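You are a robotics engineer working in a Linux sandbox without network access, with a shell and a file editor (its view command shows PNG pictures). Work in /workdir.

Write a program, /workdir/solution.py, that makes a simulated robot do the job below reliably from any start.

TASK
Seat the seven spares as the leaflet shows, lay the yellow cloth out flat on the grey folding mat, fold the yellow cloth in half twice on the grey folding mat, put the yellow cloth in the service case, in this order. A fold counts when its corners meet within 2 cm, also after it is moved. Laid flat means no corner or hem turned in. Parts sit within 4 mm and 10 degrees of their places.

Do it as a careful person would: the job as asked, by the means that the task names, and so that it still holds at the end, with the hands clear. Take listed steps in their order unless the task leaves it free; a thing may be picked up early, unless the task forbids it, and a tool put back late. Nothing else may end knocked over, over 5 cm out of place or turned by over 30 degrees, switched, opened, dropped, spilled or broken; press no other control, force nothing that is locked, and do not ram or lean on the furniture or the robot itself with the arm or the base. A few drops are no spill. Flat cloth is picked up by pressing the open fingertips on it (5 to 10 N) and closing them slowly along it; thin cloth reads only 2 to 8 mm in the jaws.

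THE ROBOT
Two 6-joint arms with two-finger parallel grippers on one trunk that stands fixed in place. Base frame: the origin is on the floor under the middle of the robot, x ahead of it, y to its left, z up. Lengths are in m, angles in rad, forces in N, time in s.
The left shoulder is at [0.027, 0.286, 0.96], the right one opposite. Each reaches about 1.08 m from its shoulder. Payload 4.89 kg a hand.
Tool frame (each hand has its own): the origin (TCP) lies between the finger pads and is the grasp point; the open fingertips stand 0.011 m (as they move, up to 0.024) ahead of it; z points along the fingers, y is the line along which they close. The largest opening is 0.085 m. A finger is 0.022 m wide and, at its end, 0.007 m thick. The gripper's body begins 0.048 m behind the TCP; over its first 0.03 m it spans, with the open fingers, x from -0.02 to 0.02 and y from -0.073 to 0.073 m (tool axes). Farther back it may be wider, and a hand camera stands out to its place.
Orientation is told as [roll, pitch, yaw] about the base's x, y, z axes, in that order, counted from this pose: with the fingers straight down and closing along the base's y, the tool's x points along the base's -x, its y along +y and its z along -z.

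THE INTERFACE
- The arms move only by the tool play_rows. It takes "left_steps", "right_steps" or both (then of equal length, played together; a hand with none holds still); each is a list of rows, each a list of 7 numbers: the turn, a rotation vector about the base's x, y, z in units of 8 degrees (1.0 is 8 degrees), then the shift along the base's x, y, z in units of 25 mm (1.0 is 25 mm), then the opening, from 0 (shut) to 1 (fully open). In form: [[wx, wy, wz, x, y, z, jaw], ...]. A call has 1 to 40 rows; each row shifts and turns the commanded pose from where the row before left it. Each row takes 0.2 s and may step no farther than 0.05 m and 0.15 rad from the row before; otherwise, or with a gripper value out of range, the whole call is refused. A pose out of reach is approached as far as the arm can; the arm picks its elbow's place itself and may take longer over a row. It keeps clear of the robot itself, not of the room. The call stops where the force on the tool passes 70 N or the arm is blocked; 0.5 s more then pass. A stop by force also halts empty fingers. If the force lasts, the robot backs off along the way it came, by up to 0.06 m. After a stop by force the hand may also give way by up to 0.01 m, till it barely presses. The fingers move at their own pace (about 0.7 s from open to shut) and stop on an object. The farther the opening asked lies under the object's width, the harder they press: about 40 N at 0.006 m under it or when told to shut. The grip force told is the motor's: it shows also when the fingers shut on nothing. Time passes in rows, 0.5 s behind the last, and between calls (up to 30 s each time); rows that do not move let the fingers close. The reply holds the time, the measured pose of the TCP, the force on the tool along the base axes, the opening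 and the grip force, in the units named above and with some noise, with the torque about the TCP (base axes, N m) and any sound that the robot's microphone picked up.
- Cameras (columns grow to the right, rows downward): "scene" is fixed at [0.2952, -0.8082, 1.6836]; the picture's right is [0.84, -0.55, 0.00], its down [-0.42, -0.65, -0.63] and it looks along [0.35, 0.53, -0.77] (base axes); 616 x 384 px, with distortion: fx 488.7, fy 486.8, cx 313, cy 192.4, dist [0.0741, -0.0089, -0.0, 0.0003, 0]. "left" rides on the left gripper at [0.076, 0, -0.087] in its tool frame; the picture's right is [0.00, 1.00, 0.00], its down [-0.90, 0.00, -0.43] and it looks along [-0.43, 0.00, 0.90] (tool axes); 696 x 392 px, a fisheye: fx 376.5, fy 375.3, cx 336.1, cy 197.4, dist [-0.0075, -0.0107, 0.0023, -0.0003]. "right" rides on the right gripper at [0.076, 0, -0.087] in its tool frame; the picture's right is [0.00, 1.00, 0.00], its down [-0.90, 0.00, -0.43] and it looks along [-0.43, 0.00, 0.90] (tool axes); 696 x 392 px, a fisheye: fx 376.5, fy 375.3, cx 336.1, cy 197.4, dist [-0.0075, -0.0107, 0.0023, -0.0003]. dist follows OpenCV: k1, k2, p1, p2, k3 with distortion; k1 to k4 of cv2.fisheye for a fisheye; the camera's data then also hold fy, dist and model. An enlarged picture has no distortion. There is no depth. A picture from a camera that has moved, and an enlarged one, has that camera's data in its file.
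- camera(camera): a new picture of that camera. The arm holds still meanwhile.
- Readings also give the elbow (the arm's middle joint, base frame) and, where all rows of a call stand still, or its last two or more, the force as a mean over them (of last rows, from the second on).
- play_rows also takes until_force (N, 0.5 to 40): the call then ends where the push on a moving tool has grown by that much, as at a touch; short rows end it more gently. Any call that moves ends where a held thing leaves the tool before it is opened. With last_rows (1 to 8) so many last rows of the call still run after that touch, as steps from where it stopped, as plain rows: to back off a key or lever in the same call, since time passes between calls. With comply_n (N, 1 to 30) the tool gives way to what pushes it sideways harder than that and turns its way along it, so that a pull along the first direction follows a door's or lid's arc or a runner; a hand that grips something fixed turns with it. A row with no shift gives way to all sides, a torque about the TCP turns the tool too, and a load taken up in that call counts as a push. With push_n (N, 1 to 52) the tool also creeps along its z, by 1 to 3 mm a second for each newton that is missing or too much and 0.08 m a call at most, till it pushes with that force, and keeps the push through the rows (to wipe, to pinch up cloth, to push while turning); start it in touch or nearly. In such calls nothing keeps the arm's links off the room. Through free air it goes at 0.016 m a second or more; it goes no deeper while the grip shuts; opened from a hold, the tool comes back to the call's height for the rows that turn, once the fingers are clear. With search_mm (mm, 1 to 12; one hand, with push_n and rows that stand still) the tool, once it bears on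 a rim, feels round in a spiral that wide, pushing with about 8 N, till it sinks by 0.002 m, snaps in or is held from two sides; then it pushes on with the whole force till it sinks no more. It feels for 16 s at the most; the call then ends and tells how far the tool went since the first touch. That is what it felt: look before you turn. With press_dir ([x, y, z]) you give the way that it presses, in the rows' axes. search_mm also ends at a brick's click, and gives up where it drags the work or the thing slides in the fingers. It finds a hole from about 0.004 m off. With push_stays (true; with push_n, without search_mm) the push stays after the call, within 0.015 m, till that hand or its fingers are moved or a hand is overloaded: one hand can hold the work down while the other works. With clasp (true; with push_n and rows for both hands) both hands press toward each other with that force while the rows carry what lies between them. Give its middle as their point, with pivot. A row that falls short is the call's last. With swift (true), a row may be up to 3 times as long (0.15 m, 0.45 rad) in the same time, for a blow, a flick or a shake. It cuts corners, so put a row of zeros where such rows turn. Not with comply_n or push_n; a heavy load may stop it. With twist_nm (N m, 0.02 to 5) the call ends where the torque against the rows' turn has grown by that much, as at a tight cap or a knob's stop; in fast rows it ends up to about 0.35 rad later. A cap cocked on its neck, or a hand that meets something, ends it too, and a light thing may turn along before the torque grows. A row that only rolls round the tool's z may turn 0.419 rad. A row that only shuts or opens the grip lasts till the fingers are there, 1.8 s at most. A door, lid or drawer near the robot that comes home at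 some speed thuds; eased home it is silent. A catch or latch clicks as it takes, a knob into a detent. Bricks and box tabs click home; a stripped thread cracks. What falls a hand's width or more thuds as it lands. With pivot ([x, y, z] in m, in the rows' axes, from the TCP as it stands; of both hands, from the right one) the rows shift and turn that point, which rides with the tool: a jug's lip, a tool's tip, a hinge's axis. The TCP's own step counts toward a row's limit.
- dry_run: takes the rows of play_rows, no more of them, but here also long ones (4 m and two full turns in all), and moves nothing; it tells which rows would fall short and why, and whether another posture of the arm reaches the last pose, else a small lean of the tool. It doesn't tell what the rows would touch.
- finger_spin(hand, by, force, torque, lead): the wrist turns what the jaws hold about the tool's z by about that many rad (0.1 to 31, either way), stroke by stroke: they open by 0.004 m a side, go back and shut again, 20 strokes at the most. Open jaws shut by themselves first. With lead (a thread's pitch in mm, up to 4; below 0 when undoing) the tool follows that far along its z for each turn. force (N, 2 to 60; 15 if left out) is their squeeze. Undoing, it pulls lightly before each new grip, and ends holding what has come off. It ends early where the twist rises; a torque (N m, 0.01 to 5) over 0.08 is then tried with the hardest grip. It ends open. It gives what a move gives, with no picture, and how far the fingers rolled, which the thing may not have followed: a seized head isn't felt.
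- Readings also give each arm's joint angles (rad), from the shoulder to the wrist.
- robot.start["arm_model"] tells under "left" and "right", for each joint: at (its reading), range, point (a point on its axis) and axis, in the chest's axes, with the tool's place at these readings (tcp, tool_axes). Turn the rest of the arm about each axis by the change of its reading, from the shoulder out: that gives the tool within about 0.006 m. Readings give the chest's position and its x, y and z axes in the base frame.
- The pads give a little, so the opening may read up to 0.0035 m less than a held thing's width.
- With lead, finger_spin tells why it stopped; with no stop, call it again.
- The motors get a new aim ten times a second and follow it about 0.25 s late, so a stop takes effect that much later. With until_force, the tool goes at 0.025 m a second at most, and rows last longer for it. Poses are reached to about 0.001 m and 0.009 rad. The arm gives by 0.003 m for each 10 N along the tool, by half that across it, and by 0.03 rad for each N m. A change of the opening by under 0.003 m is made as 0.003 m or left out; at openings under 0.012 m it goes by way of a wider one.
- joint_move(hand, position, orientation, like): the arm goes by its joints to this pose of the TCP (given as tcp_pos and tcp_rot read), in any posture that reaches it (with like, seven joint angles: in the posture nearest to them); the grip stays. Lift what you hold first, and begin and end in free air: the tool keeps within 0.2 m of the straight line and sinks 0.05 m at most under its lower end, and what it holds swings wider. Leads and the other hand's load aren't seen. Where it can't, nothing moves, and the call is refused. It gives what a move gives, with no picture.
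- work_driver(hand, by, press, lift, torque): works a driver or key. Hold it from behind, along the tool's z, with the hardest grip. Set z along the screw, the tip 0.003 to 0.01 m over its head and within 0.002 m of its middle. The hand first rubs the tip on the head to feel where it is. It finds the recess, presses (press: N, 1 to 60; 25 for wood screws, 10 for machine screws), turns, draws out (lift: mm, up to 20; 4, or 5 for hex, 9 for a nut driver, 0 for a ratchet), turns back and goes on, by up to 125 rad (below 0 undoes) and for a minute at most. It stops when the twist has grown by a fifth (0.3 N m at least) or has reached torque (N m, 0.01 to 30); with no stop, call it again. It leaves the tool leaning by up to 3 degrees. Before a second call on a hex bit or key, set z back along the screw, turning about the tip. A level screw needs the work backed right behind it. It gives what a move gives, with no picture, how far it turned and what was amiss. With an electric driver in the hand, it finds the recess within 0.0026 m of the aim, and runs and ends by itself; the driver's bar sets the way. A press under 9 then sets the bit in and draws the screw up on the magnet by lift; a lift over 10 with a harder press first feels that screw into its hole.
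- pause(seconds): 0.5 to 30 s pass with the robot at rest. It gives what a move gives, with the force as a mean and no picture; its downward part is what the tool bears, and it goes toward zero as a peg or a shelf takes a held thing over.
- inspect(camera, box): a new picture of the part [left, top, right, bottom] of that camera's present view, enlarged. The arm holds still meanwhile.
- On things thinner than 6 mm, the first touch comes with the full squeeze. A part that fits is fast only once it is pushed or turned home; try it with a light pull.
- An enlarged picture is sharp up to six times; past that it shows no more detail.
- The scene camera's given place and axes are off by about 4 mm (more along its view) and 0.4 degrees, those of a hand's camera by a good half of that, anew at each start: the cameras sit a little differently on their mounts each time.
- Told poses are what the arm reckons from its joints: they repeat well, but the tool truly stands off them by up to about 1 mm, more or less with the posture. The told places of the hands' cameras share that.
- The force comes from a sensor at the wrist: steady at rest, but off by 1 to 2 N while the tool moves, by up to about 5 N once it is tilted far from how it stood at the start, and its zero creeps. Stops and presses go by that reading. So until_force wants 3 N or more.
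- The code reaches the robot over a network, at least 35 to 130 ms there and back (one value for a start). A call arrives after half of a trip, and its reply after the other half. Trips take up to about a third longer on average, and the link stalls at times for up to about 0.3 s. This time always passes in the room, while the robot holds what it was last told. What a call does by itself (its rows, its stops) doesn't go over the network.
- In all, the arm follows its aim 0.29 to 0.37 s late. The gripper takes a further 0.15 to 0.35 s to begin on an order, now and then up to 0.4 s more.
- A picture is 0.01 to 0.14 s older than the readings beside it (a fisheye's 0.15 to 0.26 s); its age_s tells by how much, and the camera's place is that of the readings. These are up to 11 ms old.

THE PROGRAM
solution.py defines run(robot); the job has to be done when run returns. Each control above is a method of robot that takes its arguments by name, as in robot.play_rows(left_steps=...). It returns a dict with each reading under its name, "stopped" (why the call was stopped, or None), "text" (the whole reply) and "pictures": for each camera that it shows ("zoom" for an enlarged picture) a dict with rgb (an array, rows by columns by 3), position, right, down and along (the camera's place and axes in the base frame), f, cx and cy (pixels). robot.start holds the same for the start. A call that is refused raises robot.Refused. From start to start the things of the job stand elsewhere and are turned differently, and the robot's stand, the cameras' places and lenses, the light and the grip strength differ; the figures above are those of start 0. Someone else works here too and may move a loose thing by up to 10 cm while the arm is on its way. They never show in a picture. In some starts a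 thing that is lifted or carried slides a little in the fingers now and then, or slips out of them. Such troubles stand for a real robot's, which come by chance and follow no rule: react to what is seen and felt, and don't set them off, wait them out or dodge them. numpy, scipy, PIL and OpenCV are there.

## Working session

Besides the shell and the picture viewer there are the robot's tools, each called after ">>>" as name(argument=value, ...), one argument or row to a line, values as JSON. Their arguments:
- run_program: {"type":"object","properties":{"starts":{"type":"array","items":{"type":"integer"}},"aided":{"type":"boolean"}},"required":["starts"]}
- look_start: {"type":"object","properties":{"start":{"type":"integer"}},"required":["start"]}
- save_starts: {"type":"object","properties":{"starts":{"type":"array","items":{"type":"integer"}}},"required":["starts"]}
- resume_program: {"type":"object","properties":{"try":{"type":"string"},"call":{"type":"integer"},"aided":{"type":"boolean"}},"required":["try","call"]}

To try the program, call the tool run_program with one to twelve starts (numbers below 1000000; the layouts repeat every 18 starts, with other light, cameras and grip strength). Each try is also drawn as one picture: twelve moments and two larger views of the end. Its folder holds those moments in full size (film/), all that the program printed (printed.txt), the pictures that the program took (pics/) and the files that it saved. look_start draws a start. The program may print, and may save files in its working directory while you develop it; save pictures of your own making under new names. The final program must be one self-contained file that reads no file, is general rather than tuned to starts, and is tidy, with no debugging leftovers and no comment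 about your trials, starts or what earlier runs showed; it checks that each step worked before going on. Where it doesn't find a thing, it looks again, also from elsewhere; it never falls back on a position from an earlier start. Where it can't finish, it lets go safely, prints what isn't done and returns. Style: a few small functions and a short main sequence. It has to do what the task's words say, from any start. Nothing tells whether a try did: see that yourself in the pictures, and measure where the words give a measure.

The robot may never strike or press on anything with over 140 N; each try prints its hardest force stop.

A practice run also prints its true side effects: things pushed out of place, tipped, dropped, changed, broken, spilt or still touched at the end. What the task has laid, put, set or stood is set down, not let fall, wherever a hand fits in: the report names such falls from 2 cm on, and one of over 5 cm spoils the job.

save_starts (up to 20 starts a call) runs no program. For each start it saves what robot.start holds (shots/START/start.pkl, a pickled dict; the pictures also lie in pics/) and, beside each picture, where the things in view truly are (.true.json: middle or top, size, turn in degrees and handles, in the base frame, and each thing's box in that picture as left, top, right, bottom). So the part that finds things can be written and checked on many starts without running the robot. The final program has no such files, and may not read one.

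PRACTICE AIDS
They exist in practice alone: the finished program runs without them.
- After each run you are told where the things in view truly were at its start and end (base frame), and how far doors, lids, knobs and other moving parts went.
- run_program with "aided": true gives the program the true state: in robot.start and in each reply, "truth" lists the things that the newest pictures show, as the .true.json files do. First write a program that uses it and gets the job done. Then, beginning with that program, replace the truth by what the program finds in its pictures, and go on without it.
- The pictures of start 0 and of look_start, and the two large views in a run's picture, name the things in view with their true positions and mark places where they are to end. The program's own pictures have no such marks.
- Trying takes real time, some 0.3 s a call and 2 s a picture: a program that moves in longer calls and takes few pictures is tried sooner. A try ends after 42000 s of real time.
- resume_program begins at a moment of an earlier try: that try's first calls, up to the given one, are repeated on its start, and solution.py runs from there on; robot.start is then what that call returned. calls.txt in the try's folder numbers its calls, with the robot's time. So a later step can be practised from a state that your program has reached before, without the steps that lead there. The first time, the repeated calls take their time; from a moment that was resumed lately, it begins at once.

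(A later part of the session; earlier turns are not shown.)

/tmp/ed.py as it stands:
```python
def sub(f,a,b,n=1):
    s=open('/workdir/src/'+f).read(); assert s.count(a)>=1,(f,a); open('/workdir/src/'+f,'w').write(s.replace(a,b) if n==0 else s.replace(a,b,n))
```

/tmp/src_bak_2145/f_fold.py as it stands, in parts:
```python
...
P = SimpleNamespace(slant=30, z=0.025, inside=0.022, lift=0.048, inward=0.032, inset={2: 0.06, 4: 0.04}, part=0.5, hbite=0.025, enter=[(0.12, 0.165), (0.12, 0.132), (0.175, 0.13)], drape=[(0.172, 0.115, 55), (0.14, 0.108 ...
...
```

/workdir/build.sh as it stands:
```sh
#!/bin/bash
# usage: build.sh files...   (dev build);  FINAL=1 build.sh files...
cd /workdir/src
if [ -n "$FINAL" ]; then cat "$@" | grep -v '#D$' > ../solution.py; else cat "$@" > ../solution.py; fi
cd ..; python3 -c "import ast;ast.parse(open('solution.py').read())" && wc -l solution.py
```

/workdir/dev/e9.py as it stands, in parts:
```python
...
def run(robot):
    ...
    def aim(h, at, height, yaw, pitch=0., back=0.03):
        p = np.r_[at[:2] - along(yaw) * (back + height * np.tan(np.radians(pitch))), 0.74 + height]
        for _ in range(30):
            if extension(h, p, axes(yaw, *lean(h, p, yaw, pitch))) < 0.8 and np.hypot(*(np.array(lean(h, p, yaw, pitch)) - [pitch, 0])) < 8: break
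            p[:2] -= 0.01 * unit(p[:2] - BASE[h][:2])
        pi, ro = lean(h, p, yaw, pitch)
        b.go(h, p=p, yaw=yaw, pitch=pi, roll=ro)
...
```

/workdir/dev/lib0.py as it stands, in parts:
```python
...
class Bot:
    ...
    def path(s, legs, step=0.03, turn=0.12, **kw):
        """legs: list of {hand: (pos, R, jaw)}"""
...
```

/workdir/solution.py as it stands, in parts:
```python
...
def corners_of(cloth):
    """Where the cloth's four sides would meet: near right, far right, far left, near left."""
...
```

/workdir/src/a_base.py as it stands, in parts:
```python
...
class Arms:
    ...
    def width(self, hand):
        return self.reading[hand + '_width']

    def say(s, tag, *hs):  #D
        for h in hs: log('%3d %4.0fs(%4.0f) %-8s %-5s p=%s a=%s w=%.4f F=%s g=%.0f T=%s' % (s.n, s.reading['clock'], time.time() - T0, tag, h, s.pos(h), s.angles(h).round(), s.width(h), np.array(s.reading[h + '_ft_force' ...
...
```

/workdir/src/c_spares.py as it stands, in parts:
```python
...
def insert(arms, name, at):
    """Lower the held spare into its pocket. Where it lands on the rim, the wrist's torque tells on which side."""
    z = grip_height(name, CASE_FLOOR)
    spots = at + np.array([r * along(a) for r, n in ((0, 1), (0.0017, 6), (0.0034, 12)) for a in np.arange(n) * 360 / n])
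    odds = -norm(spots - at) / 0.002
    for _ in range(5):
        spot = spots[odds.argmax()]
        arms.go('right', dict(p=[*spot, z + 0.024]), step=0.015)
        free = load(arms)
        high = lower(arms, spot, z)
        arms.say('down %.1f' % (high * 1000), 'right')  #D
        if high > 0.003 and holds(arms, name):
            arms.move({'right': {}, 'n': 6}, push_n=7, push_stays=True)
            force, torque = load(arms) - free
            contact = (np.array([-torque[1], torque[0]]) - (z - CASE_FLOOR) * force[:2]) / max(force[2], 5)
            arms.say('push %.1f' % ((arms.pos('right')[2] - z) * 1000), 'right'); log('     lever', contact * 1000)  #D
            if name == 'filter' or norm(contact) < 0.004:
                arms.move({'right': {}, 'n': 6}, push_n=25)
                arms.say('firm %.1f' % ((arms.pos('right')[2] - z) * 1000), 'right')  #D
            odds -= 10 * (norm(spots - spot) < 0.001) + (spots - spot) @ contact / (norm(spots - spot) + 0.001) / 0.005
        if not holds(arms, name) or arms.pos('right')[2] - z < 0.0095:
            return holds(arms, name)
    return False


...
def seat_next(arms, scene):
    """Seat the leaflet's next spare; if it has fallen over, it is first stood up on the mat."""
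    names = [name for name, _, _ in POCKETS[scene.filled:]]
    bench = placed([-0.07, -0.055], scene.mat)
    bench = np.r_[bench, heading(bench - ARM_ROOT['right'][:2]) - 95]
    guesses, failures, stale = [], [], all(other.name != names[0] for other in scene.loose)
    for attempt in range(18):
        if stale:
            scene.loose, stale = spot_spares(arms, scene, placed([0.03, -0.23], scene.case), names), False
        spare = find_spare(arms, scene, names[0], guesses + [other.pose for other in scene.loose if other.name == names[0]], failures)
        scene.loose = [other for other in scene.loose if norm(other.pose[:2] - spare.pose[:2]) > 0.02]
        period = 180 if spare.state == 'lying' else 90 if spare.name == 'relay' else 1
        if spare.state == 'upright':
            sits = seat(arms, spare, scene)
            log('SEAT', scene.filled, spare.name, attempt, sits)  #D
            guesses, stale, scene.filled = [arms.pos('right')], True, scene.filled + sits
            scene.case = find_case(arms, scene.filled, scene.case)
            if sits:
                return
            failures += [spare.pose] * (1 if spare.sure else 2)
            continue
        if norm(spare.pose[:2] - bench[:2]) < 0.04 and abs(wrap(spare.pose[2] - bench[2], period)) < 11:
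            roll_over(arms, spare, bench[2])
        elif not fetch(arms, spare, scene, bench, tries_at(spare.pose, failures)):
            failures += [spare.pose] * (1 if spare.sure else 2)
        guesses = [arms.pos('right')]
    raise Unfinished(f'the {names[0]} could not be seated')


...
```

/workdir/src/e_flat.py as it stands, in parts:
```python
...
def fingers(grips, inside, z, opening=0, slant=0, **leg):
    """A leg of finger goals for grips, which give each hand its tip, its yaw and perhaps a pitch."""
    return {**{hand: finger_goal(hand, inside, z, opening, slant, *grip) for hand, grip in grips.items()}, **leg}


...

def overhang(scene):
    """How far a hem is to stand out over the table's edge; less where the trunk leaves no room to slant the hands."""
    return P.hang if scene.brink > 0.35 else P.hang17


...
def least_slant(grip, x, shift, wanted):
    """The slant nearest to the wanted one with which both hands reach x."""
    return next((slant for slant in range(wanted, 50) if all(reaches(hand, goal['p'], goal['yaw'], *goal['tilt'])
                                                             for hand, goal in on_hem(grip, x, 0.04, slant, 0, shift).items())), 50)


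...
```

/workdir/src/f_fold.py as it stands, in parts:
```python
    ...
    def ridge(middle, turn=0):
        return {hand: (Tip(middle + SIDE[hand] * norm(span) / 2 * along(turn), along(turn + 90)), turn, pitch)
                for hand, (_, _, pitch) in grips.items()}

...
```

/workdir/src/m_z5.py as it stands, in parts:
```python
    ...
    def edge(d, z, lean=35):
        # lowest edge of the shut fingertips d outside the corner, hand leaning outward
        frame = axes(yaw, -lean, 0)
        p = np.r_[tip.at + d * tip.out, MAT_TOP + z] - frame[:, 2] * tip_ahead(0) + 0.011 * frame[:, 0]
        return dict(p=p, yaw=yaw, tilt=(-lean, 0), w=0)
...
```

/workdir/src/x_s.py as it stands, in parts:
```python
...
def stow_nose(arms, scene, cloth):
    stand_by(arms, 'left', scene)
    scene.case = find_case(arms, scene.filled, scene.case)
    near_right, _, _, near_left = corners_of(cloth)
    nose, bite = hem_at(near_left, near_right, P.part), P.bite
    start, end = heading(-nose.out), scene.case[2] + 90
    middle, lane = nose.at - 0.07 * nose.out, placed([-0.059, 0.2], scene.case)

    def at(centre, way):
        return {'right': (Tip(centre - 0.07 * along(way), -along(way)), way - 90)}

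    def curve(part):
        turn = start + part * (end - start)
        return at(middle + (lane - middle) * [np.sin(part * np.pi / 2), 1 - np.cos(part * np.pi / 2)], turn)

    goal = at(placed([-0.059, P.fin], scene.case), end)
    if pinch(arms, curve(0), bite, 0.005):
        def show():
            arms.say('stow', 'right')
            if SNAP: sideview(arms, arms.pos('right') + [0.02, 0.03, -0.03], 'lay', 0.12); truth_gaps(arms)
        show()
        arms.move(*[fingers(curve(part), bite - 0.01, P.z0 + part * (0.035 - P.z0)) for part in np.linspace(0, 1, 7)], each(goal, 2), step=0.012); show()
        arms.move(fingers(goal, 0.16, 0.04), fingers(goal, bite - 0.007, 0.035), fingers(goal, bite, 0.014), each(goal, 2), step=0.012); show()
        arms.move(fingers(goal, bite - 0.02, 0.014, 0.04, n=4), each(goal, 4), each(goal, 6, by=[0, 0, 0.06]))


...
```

```bash
cd /workdir && sed -n 261,500p src/e_flat.py
```

```text
    return dict(left=(left, splay - away), right=(right, splay + away))


def on_hem(grip, x, z, slant, opening=0, shift=0, **leg):
    """A leg with both hands closing along x and slanted toward the robot, the nearer fingertips at x and z over the table."""
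    cos, sin = along(slant)
    for hand, (y, pitch) in grip.items():
        yaw, roll = -90 * SIDE[hand], slant * SIDE[hand]
        tip = [x, y + shift, TABLE + z] + opening / 2 * np.array([cos, 0, sin]) - 0.011 * abs(along(pitch)[1]) * np.array([sin, 0, -cos])
        leg[hand] = dict(p=tip - tip_ahead(opening) * axes(yaw, pitch, roll)[:, 2], yaw=yaw, tilt=(pitch, roll), w=opening)
    return leg


def least_slant(grip, x, shift, wanted):
    """The slant nearest to the wanted one with which both hands reach x."""
    return next((slant for slant in range(wanted, 50) if all(reaches(hand, goal['p'], goal['yaw'], *goal['tilt'])
                                                             for hand, goal in on_hem(grip, x, 0.04, slant, 0, shift).items())), 50)


def take_faces(arms, scene, grip, thinnest=0, thickest=0.02):
    """Scoop up the hem that overhangs the table's edge and grip it by its faces, which does not crease it.
    Gives the hands' slant, or None if they do not both hold as much cloth as they should."""
    def at(x, z, opening=0.06, **leg):
        return on_hem(grip, scene.brink + x, max(z, 0.004 - opening * along(slant)[1] + 0.002 * (slant > 20)), slant, opening, **leg)

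    hang = overhang(scene)
    hover(arms, on_hem(grip, scene.brink, 0.03, 0, 0.06))
    for slant in range(P.steep, 0, -5):
        if arms.can(at(-hang - 0.025, 0.03), at(-hang - 0.025, -0.024)):
            break
    arms.move(at(-hang - 0.025, 0.03), at(-hang - 0.025, -0.024), step=0.025)
    arms.move(at(-0.012, -0.024), step=0.012, until_force=8)
    arms.move(at(-0.01, -0.009, 0.035, n=4), each(HANDS, 2), at(0.014 - hang, 0.001, 0.014, n=5), at(0.017 - hang, 0.0065, 0.004, n=1),
              each(HANDS, w=0), each(HANDS, 2))
    arms.say('faces%d' % slant, *HANDS)  #D
    if has_cloth(arms, *HANDS) and all(thinnest < arms.width(hand) < thickest for hand in HANDS):
        return slant
    arms.move(at(-0.01, -0.009, 0.035, n=4), each(HANDS, 3), at(-hang - 0.025, -0.024), at(-hang - 0.025, 0.05), step=0.02)
    return None


def slide_out(arms, scene, hems, hang):
    """Press on the cloth just inside two places of its hem and push them out over the table's edge; gives them as then seen."""
    span, middle = hems['left'].at - hems['right'].at, (hems['left'].at + hems['right'].at) / 2
    goal = np.array([scene.brink - hang, np.clip(middle[1], scene.mat[1] - 0.01, scene.mat[1] + 0.03)])
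    pitches = hem_grip(goal[1] + norm(span) / 2, goal[1] - norm(span) / 2)

    def grips(part):
        pose = np.r_[middle + part * (goal - middle), (1 - part) * (heading(span) - 90)]
        return {hand: (Tip(placed([0, side * norm(span) / 2], pose), along(pose[2] + 180)), pose[2] - 90 * side, pitches[hand][1])
                for hand, side in SIDE.items()}

    if not hover(arms, fingers(grips(0), 0.025, 0.004, 0.016)):
        return None
    arms.move(fingers(grips(0), 0.025, 0.015, 0.016, step=0.02), fingers(grips(0), 0.025, 0.004, 0.016, n=3))
    arms.move(each(HANDS, 4), *[fingers(grips(part), 0.025, 0.004, 0.016, step=0.015) for part in (1 / 3, 2 / 3, 1)], each(HANDS, 2), push_n=5)
    arms.say('slid', *HANDS)  #D
    arms.move(each(HANDS, 3, by=[0, 0, 0.06]))
    seen = {hand: edge_near(arms, hand, tip, lowest=True) for hand, (tip, *_) in grips(1).items()}
    log('   overhang', [tip and round((scene.brink - tip.at[0]) * 1000) for tip in seen.values()], [[round((scene.brink - c[0]) * 1000), round((c[2] - 0.741) * 1000)] for t in arms.thing('yellow cloth') for c in t['own_corners'] if c[0] < scene.brink + 0.05])  #D
    return seen if all(seen.values()) else None


def turn_over(arms, scene, hems):
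    """Take the near hem by its faces, let the cloth hang before the table and draw it onto the mat, other side up."""
    edge, hang, (x, y) = scene.brink, overhang(scene), cloth_place(scene)
    for goal in hang + 0.002, hang, hang - 0.004, hang - 0.008:
        hems = slide_out(arms, scene, hems, goal)
        if not hems:
            return False
        grip = hem_grip(hems['left'].at[1], hems['right'].at[1])
        slant = all(-0.011 < edge - tip.at[0] - hang < 0.008 for tip in hems.values()) and take_faces(arms, scene, grip)
        if slant:
            break
    else:
        return False

    def at(x, z, slant=0, **leg):
        return on_hem(grip, x, z, slant, shift=shift, **leg)

    shift, end = y - (grip['left'][0] + grip['right'][0]) / 2, x + CLOTH / 2 - 0.012
    arms.move(on_hem(grip, edge + 0.03, 0.1, slant, step=0.02), at(edge + 0.08, 0.2, slant / 2), at(edge + 0.08, 0.3), step=0.035)
    arms.say('hung', *HANDS)  #D
    if has_cloth(arms, *HANDS):
        arms.move(at(edge - 0.04, 0.29), at(edge - 0.04, 0.12), at(edge + 0.05, 0.08), step=0.04)
    slant = least_slant(grip, end, shift, P.lay)
    arms.move(at(end - 0.06, 0.06, slant, step=0.03), at(end, 0.018, slant), step=0.015)
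    arms.say('laid', *HANDS)  #D
    arms.move(each(HANDS, w=0.06), each(HANDS, 3), each(HANDS, 3, by=[0, 0, 0.04]))
    return True


def near_hem(cloth):
    """A place for each hand on a straight hem that faces the robot; None if there is no such hem.
    It is close to a corner that lies open, and leaves one that is turned in free to fall out."""
    ends = []
    for a, b in permutations(cloth.tips, 2):
        span, hem = a.at - b.at, np.roll(cloth.outline, -a.index, 0)[:(b.index - a.index) % len(cloth.outline)]
        bow = abs(cross(hem - b.at, unit(span))).max()
        if 0.24 < norm(span) < 0.29 and abs(wrap(heading(span) - 90)) < 40 and bow < 0.018 and a.flaw + b.flaw < 5:
            ends.append((a.flaw + b.flaw + bow / 0.008, a.at, b.at))
    if cloth.area > 0.85:
        ends = [(0, *corners_of(cloth)[[3, 0]])]
    if not ends:
        return None
    _, left, right = min(ends, key=lambda end: end[0])
    inside = [P.corner if any(tip.flaw < 2 and norm(tip.at - end) < 0.012 for tip in cloth.tips) else 0.04 for end in (left, right)]
    return dict(left=hem_at(left, right, inside[0] / norm(left - right)), right=hem_at(left, right, 1 - inside[1] / norm(left - right)))


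def hem_pair(hems, scene):
    """Grips to pinch the hem at these places, or None if the hands cannot get there."""
    turn = heading(hems['left'].at - hems['right'].at) - 90
    fits = {hand: hand_yaw(hand, tip, far_yaws(scene)[hand] + turn, scene) for hand, tip in hems.items()}
    return {hand: (tip, fits[hand][0]) for hand, tip in hems.items()} if max(cost for _, cost in fits.values()) < 3 else None


def best_pair(cloth, scene, failed):
    """Grips at the two tips most like neighbouring corners, or None."""
    pairs = []
    for a, b in permutations(cloth.tips, 2):
        span = a.at - b.at
        if 0.18 < norm(span) < 0.3 and abs(wrap(heading(span) - 80)) < 90:
            beyond = cross(span, cloth.outline.mean(0) - b.at) < 0
            first, second = (a, b) if beyond else (b, a)
            hem = np.roll(cloth.outline, -first.index, 0)[:(second.index - first.index) % len(cloth.outline)]
            cost = a.flaw + b.flaw + max(0, abs(norm(span) - CLOTH) - 0.005) / 0.015 + abs(wrap(heading(span) - 90)) / 60
            cost += abs(cross(hem - b.at, unit(span))).max() / 0.015 + 4 * (tries_at(a.at, failed) + tries_at(b.at, failed))
            pairs.append((cost + (not beyond), len(pairs), dict(left=a, right=b), heading(span)))
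    for cost, _, tips, way in sorted(pairs)[:4]:
        fits = {hand: hand_yaw(hand, tip, way - 180 * (hand == 'left'), scene) for hand, tip in tips.items()}
        log('   pair %.1f' % cost, tips['left'].at, tips['right'].at, fits)  #D
        if max(cost for _, cost in fits.values()) < 3:
            return {hand: (tip, fits[hand][0]) for hand, tip in tips.items()}
    return None


def best_corner(cloth, scene, last, failed):
    """A grip for one hand at the likeliest corner, far from the last grip if there was one, or None."""
    grips = []
    for tip in cloth.tips:
        hand = 'left' if tip.at[1] > scene.mat[1] - 0.2 and norm(tip.at - ARM_ROOT['left'][:2]) < norm(tip.at - ARM_ROOT['right'][:2]) + 0.15 else 'right'
        yaw, cost = hand_yaw(hand, tip, 0, scene)
        if cost < 8:
            cost += tip.flaw - sum(norm(tip.at - place) for place in last) / 0.02 + 9 * tries_at(tip.at, failed)
            grips.append((cost, len(grips), {hand: (tip, yaw)}))
    log('   corner', grips and min(grips))  #D
    return min(grips)[2] if grips else None


def neighbour(arms, scene):
    """With the cloth trailing from a corner in the left hand, a grip for the right at the next corner or the hem near it, or None."""
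    held = arms.pos('left')[:2]
    cloth = see_cloth(arms, scene, held - [0, 0.2], 'right')
    if cloth is None or norm(cloth.outline - held).max() < 0.3:
        return None
    reach = norm(cloth.outline - held)
    axis, ring = unit(cloth.outline[reach.argmax()] - held), np.flatnonzero(abs(reach - 0.26) < 0.02)
    widest = ring[abs(cross(cloth.outline[ring] - held, axis)).argmax()]
    hem = hem_at(*cloth.outline.take([widest - 8, widest + 8], 0, mode='wrap'), 0.5)._replace(flaw=1.5)
    tip = min([hem] + [tip for tip in cloth.tips if 0.21 < norm(tip.at - held) < 0.28], key=lambda tip: tip.flaw)
    yaw, cost = hand_yaw('right', tip, heading(held - tip.at), scene)
    log('   neighbour', tip, yaw, cost)  #D
    return {'right': (tip, yaw)} if cost < 4 else None


def in_place(cloth, scene):
    """Whether the cloth lies about square on the mat and within its edges."""
    corners = local(corners_of(cloth), scene.mat)
    return abs(corners).max() < 0.176 and abs(wrap(heading(corners[1] - corners[0]))) < 10


def lies_flat(cloth, scene):
    whole = abs(sides_of(corners_of(cloth)) - CLOTH - 0.003).max() < 0.011
    return whole and in_place(cloth, scene) and clean_corners(cloth) and not flaws(cloth, 0.018)


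def smooth(arms, scene, cloth):
    """Iron out what is turned in on the open cloth and flatten its raised corners; gives the cloth as it then lies."""
    turned_in = flaws(cloth, 0.012, seams(cloth))
    if 0 < len(turned_in) <= 8:
        for job in visit(arms, scene, turned_in):
            iron(arms, *job)
        cloth = find_cloth(arms, scene, cloth_place(scene))
    for _ in range(2):
        raised = [tip for tip in corner_tips(arms, scene, cloth) if tip.flaw > P.raised]
        if not raised:
            break
        for job in visit(arms, scene, raised):
            uncurl(arms, *job)
        cloth = find_cloth(arms, scene, cloth_place(scene))
    return cloth


def flatten(arms, scene, at):
    """Lay the cloth out flat on the mat: take it up by ever better corners until it is open, then smooth both its sides."""
    last, failed, areas, turns = [], [], [0], 0
    for _ in range(60):
        if arms.reading['clock'] > CAP[0]: break  #D
        cloth = find_cloth(arms, scene, at)
        at = cloth_place(scene)
        if turns and cloth.area > 0.86 and in_place(cloth, scene):
            cloth = smooth(arms, scene, cloth)
            log('SMOOTH', turns, arms.n, round(arms.reading['clock'])); truth_gaps(arms)  #D
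            if turns >= P.turns and lies_flat(cloth, scene):
                return cloth
        gaining = cloth.area > 0.55 and (len(areas) < 3 or cloth.area > min(0.9 + 0.2 * (len(areas) > 7), max(areas[:-1]) + 0.04))
        hems = gaining and len(failed) < 2 and near_hem(cloth)
        if hems and scene.brink > P.brink and not failed:
            if turn_over(arms, scene, hems):
                last, areas, turns = [], areas + [cloth.area], turns + 1
            else:
                failed.append(hems['left'].at)
            continue
        hem = hems and cloth.area > 0.85 and hem_pair(hems, scene)
        grips = hem or gaining and best_pair(cloth, scene, failed) or best_corner(cloth, scene, last, failed)
        if not grips or floor_at(cloth.outline.mean(0), scene) > MAT_TOP:
            pluck(arms, scene, cloth)
            last, failed, areas, turns = [], [], [0], 0
            continue
        if len(grips) == 1:
            stand_by(arms, HANDS['left' in grips], scene)
        if not pinch(arms, grips):
            failed += [tip.at for hand, (tip, _) in grips.items() if not has_cloth(arms, hand)]
            release(arms)
            stand_by(arms, 'left', scene)
            scene.case = find_case(arms, scene.filled, scene.case)
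        elif len(grips) == 2:
            lay(arms, scene, not hem)
            last, failed, areas, turns = [], [], areas + [cloth.area], P.turns if hem else 0
        else:
            last, failed, areas, turns = [arms.pos(hand)[:2] for hand in grips if trail(arms, scene, hand)], [], [0], 0
            grips = has_cloth(arms, 'left') and neighbour(arms, scene)
            if grips and pinch(arms, grips):
                lay(arms, scene, True)
                last = []
        release(arms)
    raise Unfinished('the cloth could not be laid flat')
```

```bash
cd /workdir && cat src/f_fold.py src/g_main.py src/x_dev.py src/x_v.py src/m_cloth.py src/m_h3.py
```

```text
# ---------------------------------------------------------------- folding and stowing the cloth

def drape(arms, scene, grips, near):
    """Lift the cloth by the ridge that both hands hold, so that its halves hang together, and draw it down toward the left.
    Its hems land on the table; only then is its near end, which reaches near beyond the right hand, drawn out over the edge."""
    span = grips['left'][0].at - grips['right'][0].at
    start = grips['right'][0].at + span / 2
    end = np.array([scene.brink - overhang(scene) + norm(span) / 2 + near, scene.mat[1] + np.clip(0.03 - 0.3 * scene.mat[1], -0.005, 0.03)])

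    def ridge(middle, turn=0):
        return {hand: (Tip(middle + SIDE[hand] * norm(span) / 2 * along(turn), along(turn + 90)), turn, pitch)
                for hand, (_, _, pitch) in grips.items()}

    crease, early = ridge(end), ridge(end + [P.shift, 0])
    arms.move(fingers(ridge(start, heading(span)), 0, 0.15, step=0.015), fingers(early, 0.195, 0.15, 0, 25), step=0.02)
    arms.say('up', *HANDS)  #D
    if has_cloth(arms, *HANDS):
        path = (0.175, 0.135, 25, P.shift), (0.127, 0.1, 25, P.shift), (0.09, 0.068, 25, P.shift), (0.055, 0.04, 32, 0.8 * P.shift), (0.023, 0.014, 45, 0)
        arms.move(*[fingers(ridge(end + [x, 0]), inside, z, 0, slant) for inside, z, slant, x in path], step=0.015)
        arms.say('draped', *HANDS)  #D
        arms.move(fingers(crease, 0.023, 0.014, 0.04, 45, n=4), each(HANDS, 5), fingers(crease, -0.014, 0.014, 0.04, 45, n=5),
                  each(HANDS, 3), fingers(crease, -0.014, 0.06, 0.04, 20))


def fold_once(arms, scene, cloth):
    """Fold the flat cloth along its middle line from far to near; its near end comes to lie just over the table's edge."""
    near_right, far_right, far_left, near_left = corners_of(cloth)
    far, near = (far_right + far_left) / 2, (near_right + near_left) / 2
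    yaw = heading(far - near)
    for part in np.linspace(0.04, 0.11, 8):
        pitch = lean('left', np.r_[hem_at(far, near, part).at, MAT_TOP + 0.06], yaw, level=True)[0]
        if pitch <= 3:
            break
    log('   far grip', part, pitch)  #D
    grips = dict(left=(hem_at(far, near, part), yaw, pitch), right=(hem_at(far, near, 0.96), yaw, pitch))
    if gather(arms, grips):
        drape(arms, scene, grips, 0.04 * CLOTH)


def fold_again(arms, scene, cloth):
    """Take both layers of the doubled cloth's near end by their faces and lay them on its far end."""
    near_right, far_right, far_left, near_left = corners_of(cloth)
    grip = hem_grip(near_left[1] - P.crease, near_right[1] + 0.016)
    slant = take_faces(arms, scene, grip, 0.0018, 0.005)
    if slant:
        edge, shift, end = scene.brink, far_right[1] - near_right[1], far_right[0] - P.short
        middle, last = (edge + end) / 2, least_slant(grip, end, shift, -20)
        path = ((edge + 0.012, 0.035, slant), (edge + 0.05, 0.08, 0.6 * slant), (middle, 0.1, 0.2 * slant),
                (middle + 0.055, 0.075, last / 3), (end - 0.02, 0.04, 0.7 * last), (end, 0.014, last))
        arms.move(*[on_hem(grip, *pose, 0, shift * (pose[0] - edge) / (end - edge)) for pose in path], step=0.012)
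        arms.say('over', *HANDS)  #D
        arms.move(each(HANDS, w=0.06), each(HANDS, 3), each(HANDS, 3, by=[0, 0, 0.05]))


def stow(arms, scene, cloth):
    """Pinch all four hems together, not far from the corners, and draw the cloth over the case's wall into its large compartment."""
    stand_by(arms, 'left', scene)
    scene.case = find_case(arms, scene.filled, scene.case)
    tip, bite = hem_at(*corners_of(cloth)[:2], P.part), P.bite
    grip = {'right': (tip, heading(tip.out) + 90)}
    goal = {'right': (Tip(placed([-0.054, -0.072], scene.case), along(scene.case[2] - 90)), scene.case[2])}
    if pinch(arms, grip, bite, 0.005):
        arms.move(fingers(grip, bite - 0.012, 0.04), fingers(goal, 0.16, 0.04), fingers(goal, bite - 0.007, 0.035), step=0.012)
        arms.say('stowed', 'right')  #D
        arms.move(fingers(goal, bite, 0.014, 0, P.lean, n=4), each(goal, 2), fingers(goal, bite - 0.02, 0.014, 0.04, P.lean, n=4), each(goal, 4),
                  each(goal, 6, by=[0, 0, 0.06]))


def open_corner(arms, scene, cloth):
    """The topmost of the twice folded cloth's corners, from a second and slanting view; its flaw is its height."""
    corner, middle = corners_of(cloth)[1], cloth.outline.mean(0)
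    out = unit(corner - middle)
    stand_by(arms, 'left', scene)
    other = trace(arms.view('right', np.r_[corner, CLOTH_TOP], 0.1, 0.13, heading(out), 27, back=0.07), middle, 0.14, scene)
    if other: pickle.dump((small(cloth.pic), small(other.pic), arms.thing('yellow cloth')), open('oc_%03d.pkl' % arms.n, 'wb'))  #D
    tip = raised_tip((cloth, other), out) if other else Tip(corner, out, 0.02)
    log('   OPEN CORNER', tip and round(tip.flaw * 1000)); truth_gaps(arms)  #D
    return tip


def close_corner(arms, scene, cloth):
    """Press the twice folded cloth's corners together while the top one stands up; gives the cloth, and whether they then meet."""
    for limit in 0.013, 0.015, 0.016, 0.017:
        tip = open_corner(arms, scene, cloth)
        yaw, cost = hand_yaw('right', tip, 45, scene)
        if tip.flaw < limit or limit == 0.017 or cost > 6:
            return cloth, tip.flaw < 0.017
        log('   PRESS', yaw, cost)  #D
        uncurl(arms, {'right': (tip, yaw)}, tip.flaw, 0.004)
        cloth = find_cloth(arms, scene, cloth.outline.mean(0))


def has_shape(cloth, deep, across, slack=0.012):
    """Whether the cloth covers just the rectangle that it should: layers that are out of line stand out of it."""
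    misses = sides_of(corners_of(cloth)) - [deep, across, deep, across]
    log('   SHAPE', (misses * 1000).round(1), 'fill %.3f' % (cloth.area * CLOTH ** 2 / (across * deep)), 'tips', np.round([tip.flaw for tip in cloth.tips], 1), 'seams', len(seams(cloth, 0.012)), (norm(seams(cloth, 0.012) - corners_of(cloth)[1]) < 0.06).sum())  #D
    return abs(misses).max() < slack and cloth.area * CLOTH ** 2 > (deep - slack) * (across - slack)


def even_top(cloth):
    """Whether the top layer reaches the outline all round, above all at the open corner."""
    marks = seams(cloth, 0.012)
    return len(marks) < 1500 and (norm(marks - corners_of(cloth)[1]) < 0.06).sum() < 75


def folds_seen(cloth, scene):
    """How often the cloth lies neatly folded: 0, 1 or 2 times on the mat, 3 for twice in the case; None if in no such way."""
    if cloth.area < 0.4 and abs(local(cloth.outline, scene.case) + [0.059, 0]).max() < 0.095:
        return 3 if has_shape(cloth, 0.14, 0.14, 0.02) and even_top(cloth) else None
    if cloth.area < 0.4:
        return 2 if in_place(cloth, scene) and has_shape(cloth, 0.14, 0.14) and even_top(cloth) else None
    if cloth.area < 0.7:
        log('   hang', ((scene.brink - corners_of(cloth)[[0, 3], 0]) * 1000).round())  #D
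        ready = abs(scene.brink - corners_of(cloth)[[0, 3], 0] - overhang(scene)).max() < 0.01
        return 1 if has_shape(cloth, 0.276, 0.139) and clean_corners(cloth, 0.013) and ready else None
    return 0 if lies_flat(cloth, scene) else None


def pack_cloth(arms, scene):
    """Flatten, fold twice and stow the cloth. A step that changed nothing is repeated; after one that spoilt it, all begins anew."""
    at, ends = placed([0, 0.28], scene.mat), ([-0.1, -0.05], [-0.03, -0.05])
    for _ in range(P.rounds):
        cloth, stage = flatten(arms, scene, at), 0
        log('FLAT', arms.n, round(arms.reading['clock'])); truth_gaps(arms)  #D
        for _ in range(7):
            (fold_once, fold_again, stow)[stage](arms, scene, cloth)
            release(arms)
            cloth, closed = find_cloth(arms, scene, placed(ends[stage], scene.mat) if stage < 2 else placed([-0.059, 0], scene.case)), True
            if stage and cloth.area < 0.3:
                cloth, closed = close_corner(arms, scene, cloth)
            seen, at = folds_seen(cloth, scene) if closed else None, cloth.outline.mean(0)
            log(('FOLD1', 'FOLD2', 'STOW')[stage], seen, arms.n, round(arms.reading['clock'])); truth_gaps(arms)  #D
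            if SNAP: sideview(arms, np.r_[at, 0.75], 'f%d' % stage, 0.15 if stage == 0 else 0.1)  #D
            if seen not in (stage, stage + 1):
                break
            if seen == 3:
                return
            stage = seen
    raise Unfinished('the cloth could not be folded and stowed')
SNAP = 1; P = SimpleNamespace(rounds=6, force=0, hang=0.018, hang17=0.008, brink=0.35, turns=2, corner=0.021, lay=0, bite=0.047, part=0.54, lean=0, steep=60, snap=1, raised=0.005, crease=0.022, short=0.021, shift=0.014)  #D


def truth_gaps(arms):  #D
    for t in arms.thing('yellow cloth'):  #D
        C = np.array(t['own_corners']); P = (0, 1), (2, 3), (1, 2), (3, 0), (0, 2), (1, 3)  #D
        log('   GAPS', [round(norm(C[i] - C[j]) * 1000) for i, j in P], '2d', [round(norm((C[i] - C[j])[:2]) * 1000) for i, j in P], 'z', ((C[:, 2] - 0.743) * 1000).round(), t['lies_open'])  #D


def close_up(arms, cloth, ks, tag):  #D
    h = 'left' if arms.pos('left')[2] > arms.pos('right')[2] else 'right'  #D
    for k in ks:  #D
        at = corners_of(cloth)[k]; pic = arms.look(h, np.r_[at, 0.748], 0.05)  #D
        pickle.dump((pic, at, corners_of(cloth), arms.thing('yellow cloth')), open('cu_%03d_%s_%d.pkl' % (arms.n, tag, k), 'wb'))  #D


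# ---------------------------------------------------------------- the job

def clear_away(arms):
    """Set down whatever is still held and take both hands clear."""
    release(arms)
    for hand in HANDS:
        arms.park(hand)


def run(robot):
    arms, left_to_do = Arms(robot), 'the spares and the cloth'
    try:
        scene = survey(arms)
        pickle.dump((scene.mat, scene.leaflet, scene.case, arms.mount), open('scene.pkl', 'wb'))  #D
        while scene.filled < len(POCKETS):
            seat_next(arms, scene)
        left_to_do = 'the cloth'
        pack_cloth(arms, scene)
        print('Done: the spares are seated and the folded cloth is in the case.')
    except (Unfinished, robot.Refused) as trouble:
        print(f'Not done: {left_to_do} ({trouble}).')
        log('not done', trouble)  #D
    except Exception:  #D
        import traceback; log(traceback.format_exc()); print('BUG')  #D
    clear_away(arms)


def truth_cloth(arms, hand='left'):
    r = arms.robot.camera(camera='scene'); arms.n += 1; arms.truth = r.get('truth')
    t = arms.thing('yellow cloth')[0]
    return np.array(t['own_corners']), t['lies_open']


def square(C):
    m = C.mean(0)
    return {k: C[np.argmax((C - m)[:, :2] @ v)] for k, v in dict(nl=(-1, 1), nr=(-1, -1), fl=(1, 1), fr=(1, -1)).items()}


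def snap(arms, hand, at, r, tag):
    pic = arms.look(hand, at, r)
    cv2.imwrite('sv_%03d_%s.jpg' % (arms.n, tag), pic['rgb'][::-1, ::-1, ::-1].clip(0, 255).astype(np.uint8))
    t = arms.thing('yellow cloth')
    if t: log('   snap', arms.n, tag, t[0]['lies_open'], t[0]['own_corners'])


def observe(arms, hand, at, yaw, dist=0.16, height=0.09, pitch=40):
    arms.go(hand, dict(p=[*(at[:2] - along(yaw) * dist), TABLE + height + 0.08], yaw=yaw, tilt=(pitch, 0), w=OPEN), dict(by=[0, 0, -0.08]))


def topview(arms, mat, tag, side=True):
    arms.move({'right': dict(p=[mat[0] - 0.15, mat[1] - 0.36, 1.0], yaw=0), 'left': dict(w=OPEN, by=[0, 0, 0.1])})
    pic = arms.view('left', np.r_[mat[:2], MAT_TOP], 0.23, 0.36, 0, back=0.06)
    im = np.nan_to_num(sample(pic, grid(mat, 0.2, 0.0005), 0.744)).astype(np.uint8)[..., ::-1].copy()
    t = arms.thing('yellow cloth')[0]; C = np.array(t['own_corners'])
    for j, c in enumerate(C):
        q = ((c[:2] - mat[:2]) / 0.0005 + 400)[::-1].astype(int); cv2.circle(im, tuple(q), 4, (0, 0, 255), -1); cv2.putText(im, '%d' % round((c[2] - 0.743) * 1000), tuple(q + [6, -6]), 0, 0.8, (255, 0, 0), 2)
    cv2.imwrite('sv_%03d_%s.jpg' % (arms.n, tag), im)
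    pickle.dump((pic, t, mat), open('sv_%03d_%s.pkl' % (arms.n, tag), 'wb'))
    log('   top', arms.n, tag, t['lies_open'], C.tolist(), 'sides', norm(C - np.roll(C, 1, 0)).round(3), 'diag', norm(C - np.roll(C, 2, 0))[:2].round(3))
    if side: sideview(arms, np.r_[C.mean(0)[:2], 0.75], tag)
    return C


def sideview(arms, p, tag, r=0.17):
    sc = arms.lens.get('scene')
    if sc is None: sc = arms.lens['scene'] = arms.robot.camera(camera='scene')['pictures']['scene']; arms.n += 1
    uv = project(sc, p); s = r / norm(p - sc['position']) * sc['f']
    b = np.clip([uv[0] - s * 1.2, uv[1] - s * 1.2, uv[0] + s * 1.2, uv[1] + s * 1.2], 0, [616, 384, 616, 384])
    r = arms.robot.inspect(camera='scene', box=[int(v) for v in b]); arms.n += 1; arms.truth = r.get('truth')
    cv2.imwrite('sv_%03d_%s_s.jpg' % (arms.n, tag), r['pictures']['zoom']['rgb'][..., ::-1])
    log('   side', arms.n, tag, [t['own_corners'] for t in arms.thing('yellow cloth')])
MAT_TOP = TABLE + 0.002


def resumed(robot, state):
    arms = Arms(robot)
    mat, leaflet, case, mount = state
    arms.mount = {h: np.array(m) for h, m in mount.items()}
    return arms, SimpleNamespace(mat=np.array(mat), brink=mat[0] - 0.218, leaflet=np.array(leaflet), case=np.array(case), loose=[], filled=7)


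def variant():
    import fcntl
    with open('/workdir/queue.txt', 'r+') as f:
        fcntl.flock(f, fcntl.LOCK_EX); lines = f.read().split('\n'); f.seek(0); f.truncate(); f.write('\n'.join(lines[1:]))
    log('VARIANT', lines[0])
    return SimpleNamespace(**eval('dict(%s)' % lines[0]))


def report(arms, scene, at, tag):
    cloth = find_cloth(arms, scene, at)
    flaws(cloth, 0.012); truth_gaps(arms)
    log(tag, arms.n, round(arms.reading['clock']))
    return cloth


def report_case(arms, scene, tag='STOW'):
    cloth = see_cloth(arms, scene, placed([-0.059, 0], scene.case), 'right', 0.14)
    if cloth: flaws(cloth, 0.012); log('   in case', local(cloth.outline, scene.case).min(0) + [0.059, 0], local(cloth.outline, scene.case).max(0) + [0.059, 0]); truth_gaps(arms)
    log(tag, arms.n, round(arms.reading['clock']))
    sideview(arms, np.r_[placed([-0.059, 0], scene.case), 0.75], 'case', 0.1)
    return cloth


def run(robot):
    arms = Arms(robot)
    try:
        vars(P).update(vars(variant())); CAP[0] = 750
        scene = survey(arms); scene.filled = 7
        pickle.dump((scene.mat, scene.leaflet, scene.case, arms.mount), open('scene.pkl', 'wb'))
        pack_cloth(arms, scene)
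    except Unfinished as e:
        print('not done:', e); log('not done', e)
    except Exception:
        import traceback; log(traceback.format_exc()); print('BUG')


def run(robot):
    try:
        vars(P).update(vars(variant()))
        arms, scene = resumed(robot, STATE[P.s])
        stand_by(arms, 'left', scene)
        if P.stow:
            cloth = find_cloth(arms, scene, placed([-0.03, -0.05], scene.mat)); stow(arms, scene, cloth); release(arms)
        cloth = find_cloth(arms, scene, placed([-0.059, 0], scene.case)); truth_gaps(arms)
        cloth, closed = close_corner(arms, scene, cloth)
        log('RESULT', closed, folds_seen(cloth, scene)); truth_gaps(arms)
        sideview(arms, np.r_[placed([-0.03, -0.04], scene.case), 0.75], 'case', 0.07)
    except Exception:
        import traceback; log(traceback.format_exc()); print('BUG')
```

```bash
cd /workdir && cat /tmp/ed.py; cat > /tmp/e1.py <<'EOF'
import sys; sys.path.insert(0,'/tmp')
from ed import sub
E='/workdir/src/e_flat.py'; F='/workdir/src/f_fold.py'
sub(E, '''def overhang(scene):
    """How far a hem is to stand out over the table's edge; less where the trunk leaves no room to slant the hands."""
    return P.hang if scene.brink > 0.35 else P.hang17
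''', '''def roomy(scene):
    """Whether the trunk leaves room to slant the hands toward it at the table's edge."""
    return scene.brink > 0.35


def overhang(scene):
    """How far a hem is to stand out over the table's edge."""
    return 0.018 if roomy(scene) else 0.008
''')
sub(E, 'range(P.steep, 0, -5)', 'range(60, 0, -5)')
sub(E, 'least_slant(grip, end, shift, P.lay)', 'least_slant(grip, end, shift, 0)')
sub(E, '[P.corner if', '[0.021 if')
sub(E, 'tip.flaw > P.raised', 'tip.flaw > 0.005')
sub(E, 'turns >= P.turns and', 'turns >= 2 and')
sub(E, 'scene.brink > P.brink', 'roomy(scene)')
sub(E, 'P.turns if hem else 0', '2 if hem else 0')
sub(E, 'for _ in range(60):\n        if arms.reading', 'for _ in range(30):\n        if arms.reading')
sub(F, 'ridge(end + [P.shift, 0])', 'ridge(end + [0.014, 0])')
sub(F, '(0.175, 0.135, 25, P.shift), (0.127, 0.1, 25, P.shift), (0.09, 0.068, 25, P.shift), (0.055, 0.04, 32, 0.8 * P.shift)', '(0.175, 0.135, 25, 0.014), (0.127, 0.1, 25, 0.014), (0.09, 0.068, 25, 0.014), (0.055, 0.04, 32, 0.011)')
sub(F, 'P.crease', '0.022'); sub(F, 'P.short', '0.021'); sub(F, 'P.part), P.bite', '0.54), 0.047')
sub(F, 'fingers(goal, bite, 0.014, 0, P.lean, n=4)', 'fingers(goal, bite, 0.014, n=4)')
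sub(F, '0.014, 0.04, P.lean, n=4)', '0.014, 0.04, n=4)')
sub(F, 'range(P.rounds)', 'range(5)')
sub(F, 'SNAP = 1; P = SimpleNamespace(rounds=6, force=0, hang=0.018, hang17=0.008, brink=0.35, turns=2, corner=0.021, lay=0, bite=0.047, part=0.54, lean=0, steep=60, snap=1, raised=0.005, crease=0.022, short=0.021, shift=0.014)  #D', 'SNAP = 1; P = SimpleNamespace()  #D')
EOF
python3 /tmp/e1.py; grep -n 'P\.' src/[a-g]_*.py | grep -v '#D$' | grep -v 'TOP\.' ; FINAL=1 ./build.sh a_base.py b_see.py c_spares.py d_see.py e_flat.py f_fold.py g_main.py; python3 -m pyflakes solution.py 2>&1 | head; python3 - <<'EOF'
import re
s=open('/workdir/solution.py').read()
print([ (m.start(), s[:m.start()].count('\n')) for m in re.finditer(r'\n{4,}', s)])
print(max(len(l) for l in s.split('\n')), sum(len(l)>130 for l in s.split('\n')), sum(len(l)>120 for l in s.split('\n')))
EOF
```

```text
def sub(f,a,b,n=1):
    s=open('/workdir/src/'+f).read(); assert s.count(a)>=1,(f,a); open('/workdir/src/'+f,'w').write(s.replace(a,b) if n==0 else s.replace(a,b,n))
src/e_flat.py:255:    return P.hang if scene.brink > 0.35 else P.hang17
src/e_flat.py:288:    for slant in range(P.steep, 0, -5):
src/e_flat.py:346:    slant = least_slant(grip, end, shift, P.lay)
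src/e_flat.py:367:    inside = [P.corner if any(tip.flaw < 2 and norm(tip.at - end) < 0.012 for tip in cloth.tips) else 0.04 for end in (left, right)]
src/e_flat.py:446:        raised = [tip for tip in corner_tips(arms, scene, cloth) if tip.flaw > P.raised]
src/e_flat.py:465:            if turns >= P.turns and lies_flat(cloth, scene):
src/e_flat.py:469:        if hems and scene.brink > P.brink and not failed:
src/e_flat.py:490:            last, failed, areas, turns = [], [], areas + [cloth.area], P.turns if hem else 0
src/f_fold.py:16:    crease, early = ridge(end), ridge(end + [P.shift, 0])
src/f_fold.py:20:        path = (0.175, 0.135, 25, P.shift), (0.127, 0.1, 25, P.shift), (0.09, 0.068, 25, P.shift), (0.055, 0.04, 32, 0.8 * P.shift), (0.023, 0.014, 45, 0)
src/f_fold.py:45:    grip = hem_grip(near_left[1] - P.crease, near_right[1] + 0.016)
src/f_fold.py:48:        edge, shift, end = scene.brink, far_right[1] - near_right[1], far_right[0] - P.short
src/f_fold.py:61:    tip, bite = hem_at(*corners_of(cloth)[:2], P.part), P.bite
src/f_fold.py:67:        arms.move(fingers(goal, bite, 0.014, 0, P.lean, n=4), each(goal, 2), fingers(goal, bite - 0.02, 0.014, 0.04, P.lean, n=4), each(goal, 4),
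src/f_fold.py:124:    for _ in range(P.rounds):
1573 solution.py
python3.13: No module named pyflakes
[(48675, 940), (81383, 1545)]
154 22 77Traceback (most recent call last):
  File "/tmp/e1.py", line 4, in <module>
    sub(E, '''def overhang(scene):
    ~~~^^^^^^^^^^^^^^^^^^^^^^^^^^^
        """How far a hem is to stand out over the table's edge; less where the trunk leaves no room to slant the hands."""
        ^^^^^^^^^^^^^^^^^^^^^^^^^^^^^^^^^^^^^^^^^^^^^^^^^^^^^^^^^^^^^^^^^^^^^^^^^^^^^^^^^^^^^^^^^^^^^^^^^^^^^^^^^^^^^^^^^^
    ...<8 lines>...
        return 0.018 if roomy(scene) else 0.008
        ^^^^^^^^^^^^^^^^^^^^^^^^^^^^^^^^^^^^^^^
    ''')
    ^^^^
  File "/tmp/ed.py", line 2, in sub
    s=open('/workdir/src/'+f).read(); assert s.count(a)>=1,(f,a); open('/workdir/src/'+f,'w').write(s.replace(a,b) if n==0 else s.replace(a,b,n))
      ~~~~^^^^^^^^^^^^^^^^^^^
FileNotFoundError: [Errno 2] No such file or directory: '/workdir/src//workdir/src/e_flat.py'
```

```bash
cd /workdir && sed -i "s#E='/workdir/src/e_flat.py'; F='/workdir/src/f_fold.py'#E='e_flat.py'; F='f_fold.py'#" /tmp/e1.py && python3 /tmp/e1.py; grep -n 'P\.' src/[a-g]_*.py | grep -v '#D$' | grep -v 'TOP\.'
cat > final.sh <<'EOF'
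#!/bin/bash
cd /workdir
FINAL=1 ./build.sh a_base.py b_see.py c_spares.py d_see.py e_flat.py f_fold.py g_main.py
python3 - <<'PY'
import re, ast, builtins
s=open('solution.py').read()
s=re.sub(r'\n{4,}', '\n\n\n', s)
s=s.replace("        return self.reading[hand + '_width']\n\n    def rows", "        return self.reading[hand + '_width']\n\n    def rows")
open('solution.py','w').write(s)
t=ast.parse(s)
loads={n.id for n in ast.walk(t) if isinstance(n,ast.Name) and isinstance(n.ctx,ast.Load)}
attrs={n.attr for n in ast.walk(t) if isinstance(n,ast.Attribute)}
stores={n.id for n in ast.walk(t) if isinstance(n,ast.Name) and not isinstance(n.ctx,ast.Load)}
stores|={n.name for n in ast.walk(t) if isinstance(n,(ast.FunctionDef,ast.ClassDef,ast.ExceptHandler)) and n.name}
stores|={n.arg for n in ast.walk(t) if isinstance(n,ast.arg)}
stores|={(a.asname or a.name) for n in ast.walk(t) if isinstance(n,(ast.Import,ast.ImportFrom)) for a in n.names}
print('undefined', loads-stores-set(dir(builtins)))
print('unused', stores-loads-attrs)
for f in ast.walk(t):
    if isinstance(f,ast.FunctionDef):
        l={n.id for n in ast.walk(f) if isinstance(n,ast.Name) and isinstance(n.ctx,ast.Load)}
        st={n.id for n in ast.walk(f) if isinstance(n,ast.Name) and isinstance(n.ctx,ast.Store)}|{a.arg for a in f.args.args}
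        if st-l-{'_','self'}: print('  unused in', f.name, st-l-{'_','self'})
print(len(s.split('\n')), 'lines; longest', max(len(l) for l in s.split('\n')))
PY
EOF
chmod +x final.sh; ./final.sh; grep -n 'log(\|say(\|pickle\|truth\|arms\.n\b' solution.py; tail -32 solution.py
```

```text
1578 solution.py
undefined set()
unused {'__init__', 'attempt', '_', 'run'}
  unused in seat_next {'attempt'}
  unused in fold_again {'far_left'}
1573 lines; longest 154
231:    red, green, blue = np.moveaxis(np.log(image + 12), -1, 0)
244:    dx, dy = np.nan_to_num(np.gradient(np.atleast_3d(blur(np.log(image + 25), 1)), axis=(0, 1)))
877:    shade, core = np.log(np.nan_to_num(sample(cloth.pic, places, CLOTH_TOP)[..., :2].mean(-1)) + 10), np.float32(depth > 0.003)
            if stage and cloth.area < 0.3:
                cloth, closed = close_corner(arms, scene, cloth)
            seen, at = folds_seen(cloth, scene) if closed else None, cloth.outline.mean(0)
            if seen not in (stage, stage + 1):
                break
            if seen == 3:
                return
            stage = seen
    raise Unfinished('the cloth could not be folded and stowed')


# ---------------------------------------------------------------- the job

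def clear_away(arms):
    """Set down whatever is still held and take both hands clear."""
    release(arms)
    for hand in HANDS:
        arms.park(hand)


def run(robot):
    arms, left_to_do = Arms(robot), 'the spares and the cloth'
    try:
        scene = survey(arms)
        while scene.filled < len(POCKETS):
            seat_next(arms, scene)
        left_to_do = 'the cloth'
        pack_cloth(arms, scene)
        print('Done: the spares are seated and the folded cloth is in the case.')
    except (Unfinished, robot.Refused) as trouble:
        print(f'Not done: {left_to_do} ({trouble}).')
    clear_away(arms)
```

```bash
cd /workdir && python3 - <<'EOF'
import sys; sys.path.insert(0,'/tmp')
from ed import sub
sub('c_spares.py','for attempt in range(18):','for _ in range(18):')
sub('c_spares.py',"spare.name, attempt, sits)","spare.name, _, sits)")
sub('f_fold.py',"""    near_right, far_right, far_left, near_left = corners_of(cloth)
    grip = hem_grip""","""    near_right, far_right, _, near_left = corners_of(cloth)
    grip = hem_grip""")
EOF
./final.sh; mkdir -p bak; cp solution.py bak/solution_v1.py; cp -r src bak/src_v1
```

```text
1578 solution.py
undefined set()
unused {'_', 'run', '__init__'}
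1573 lines; longest 154
```

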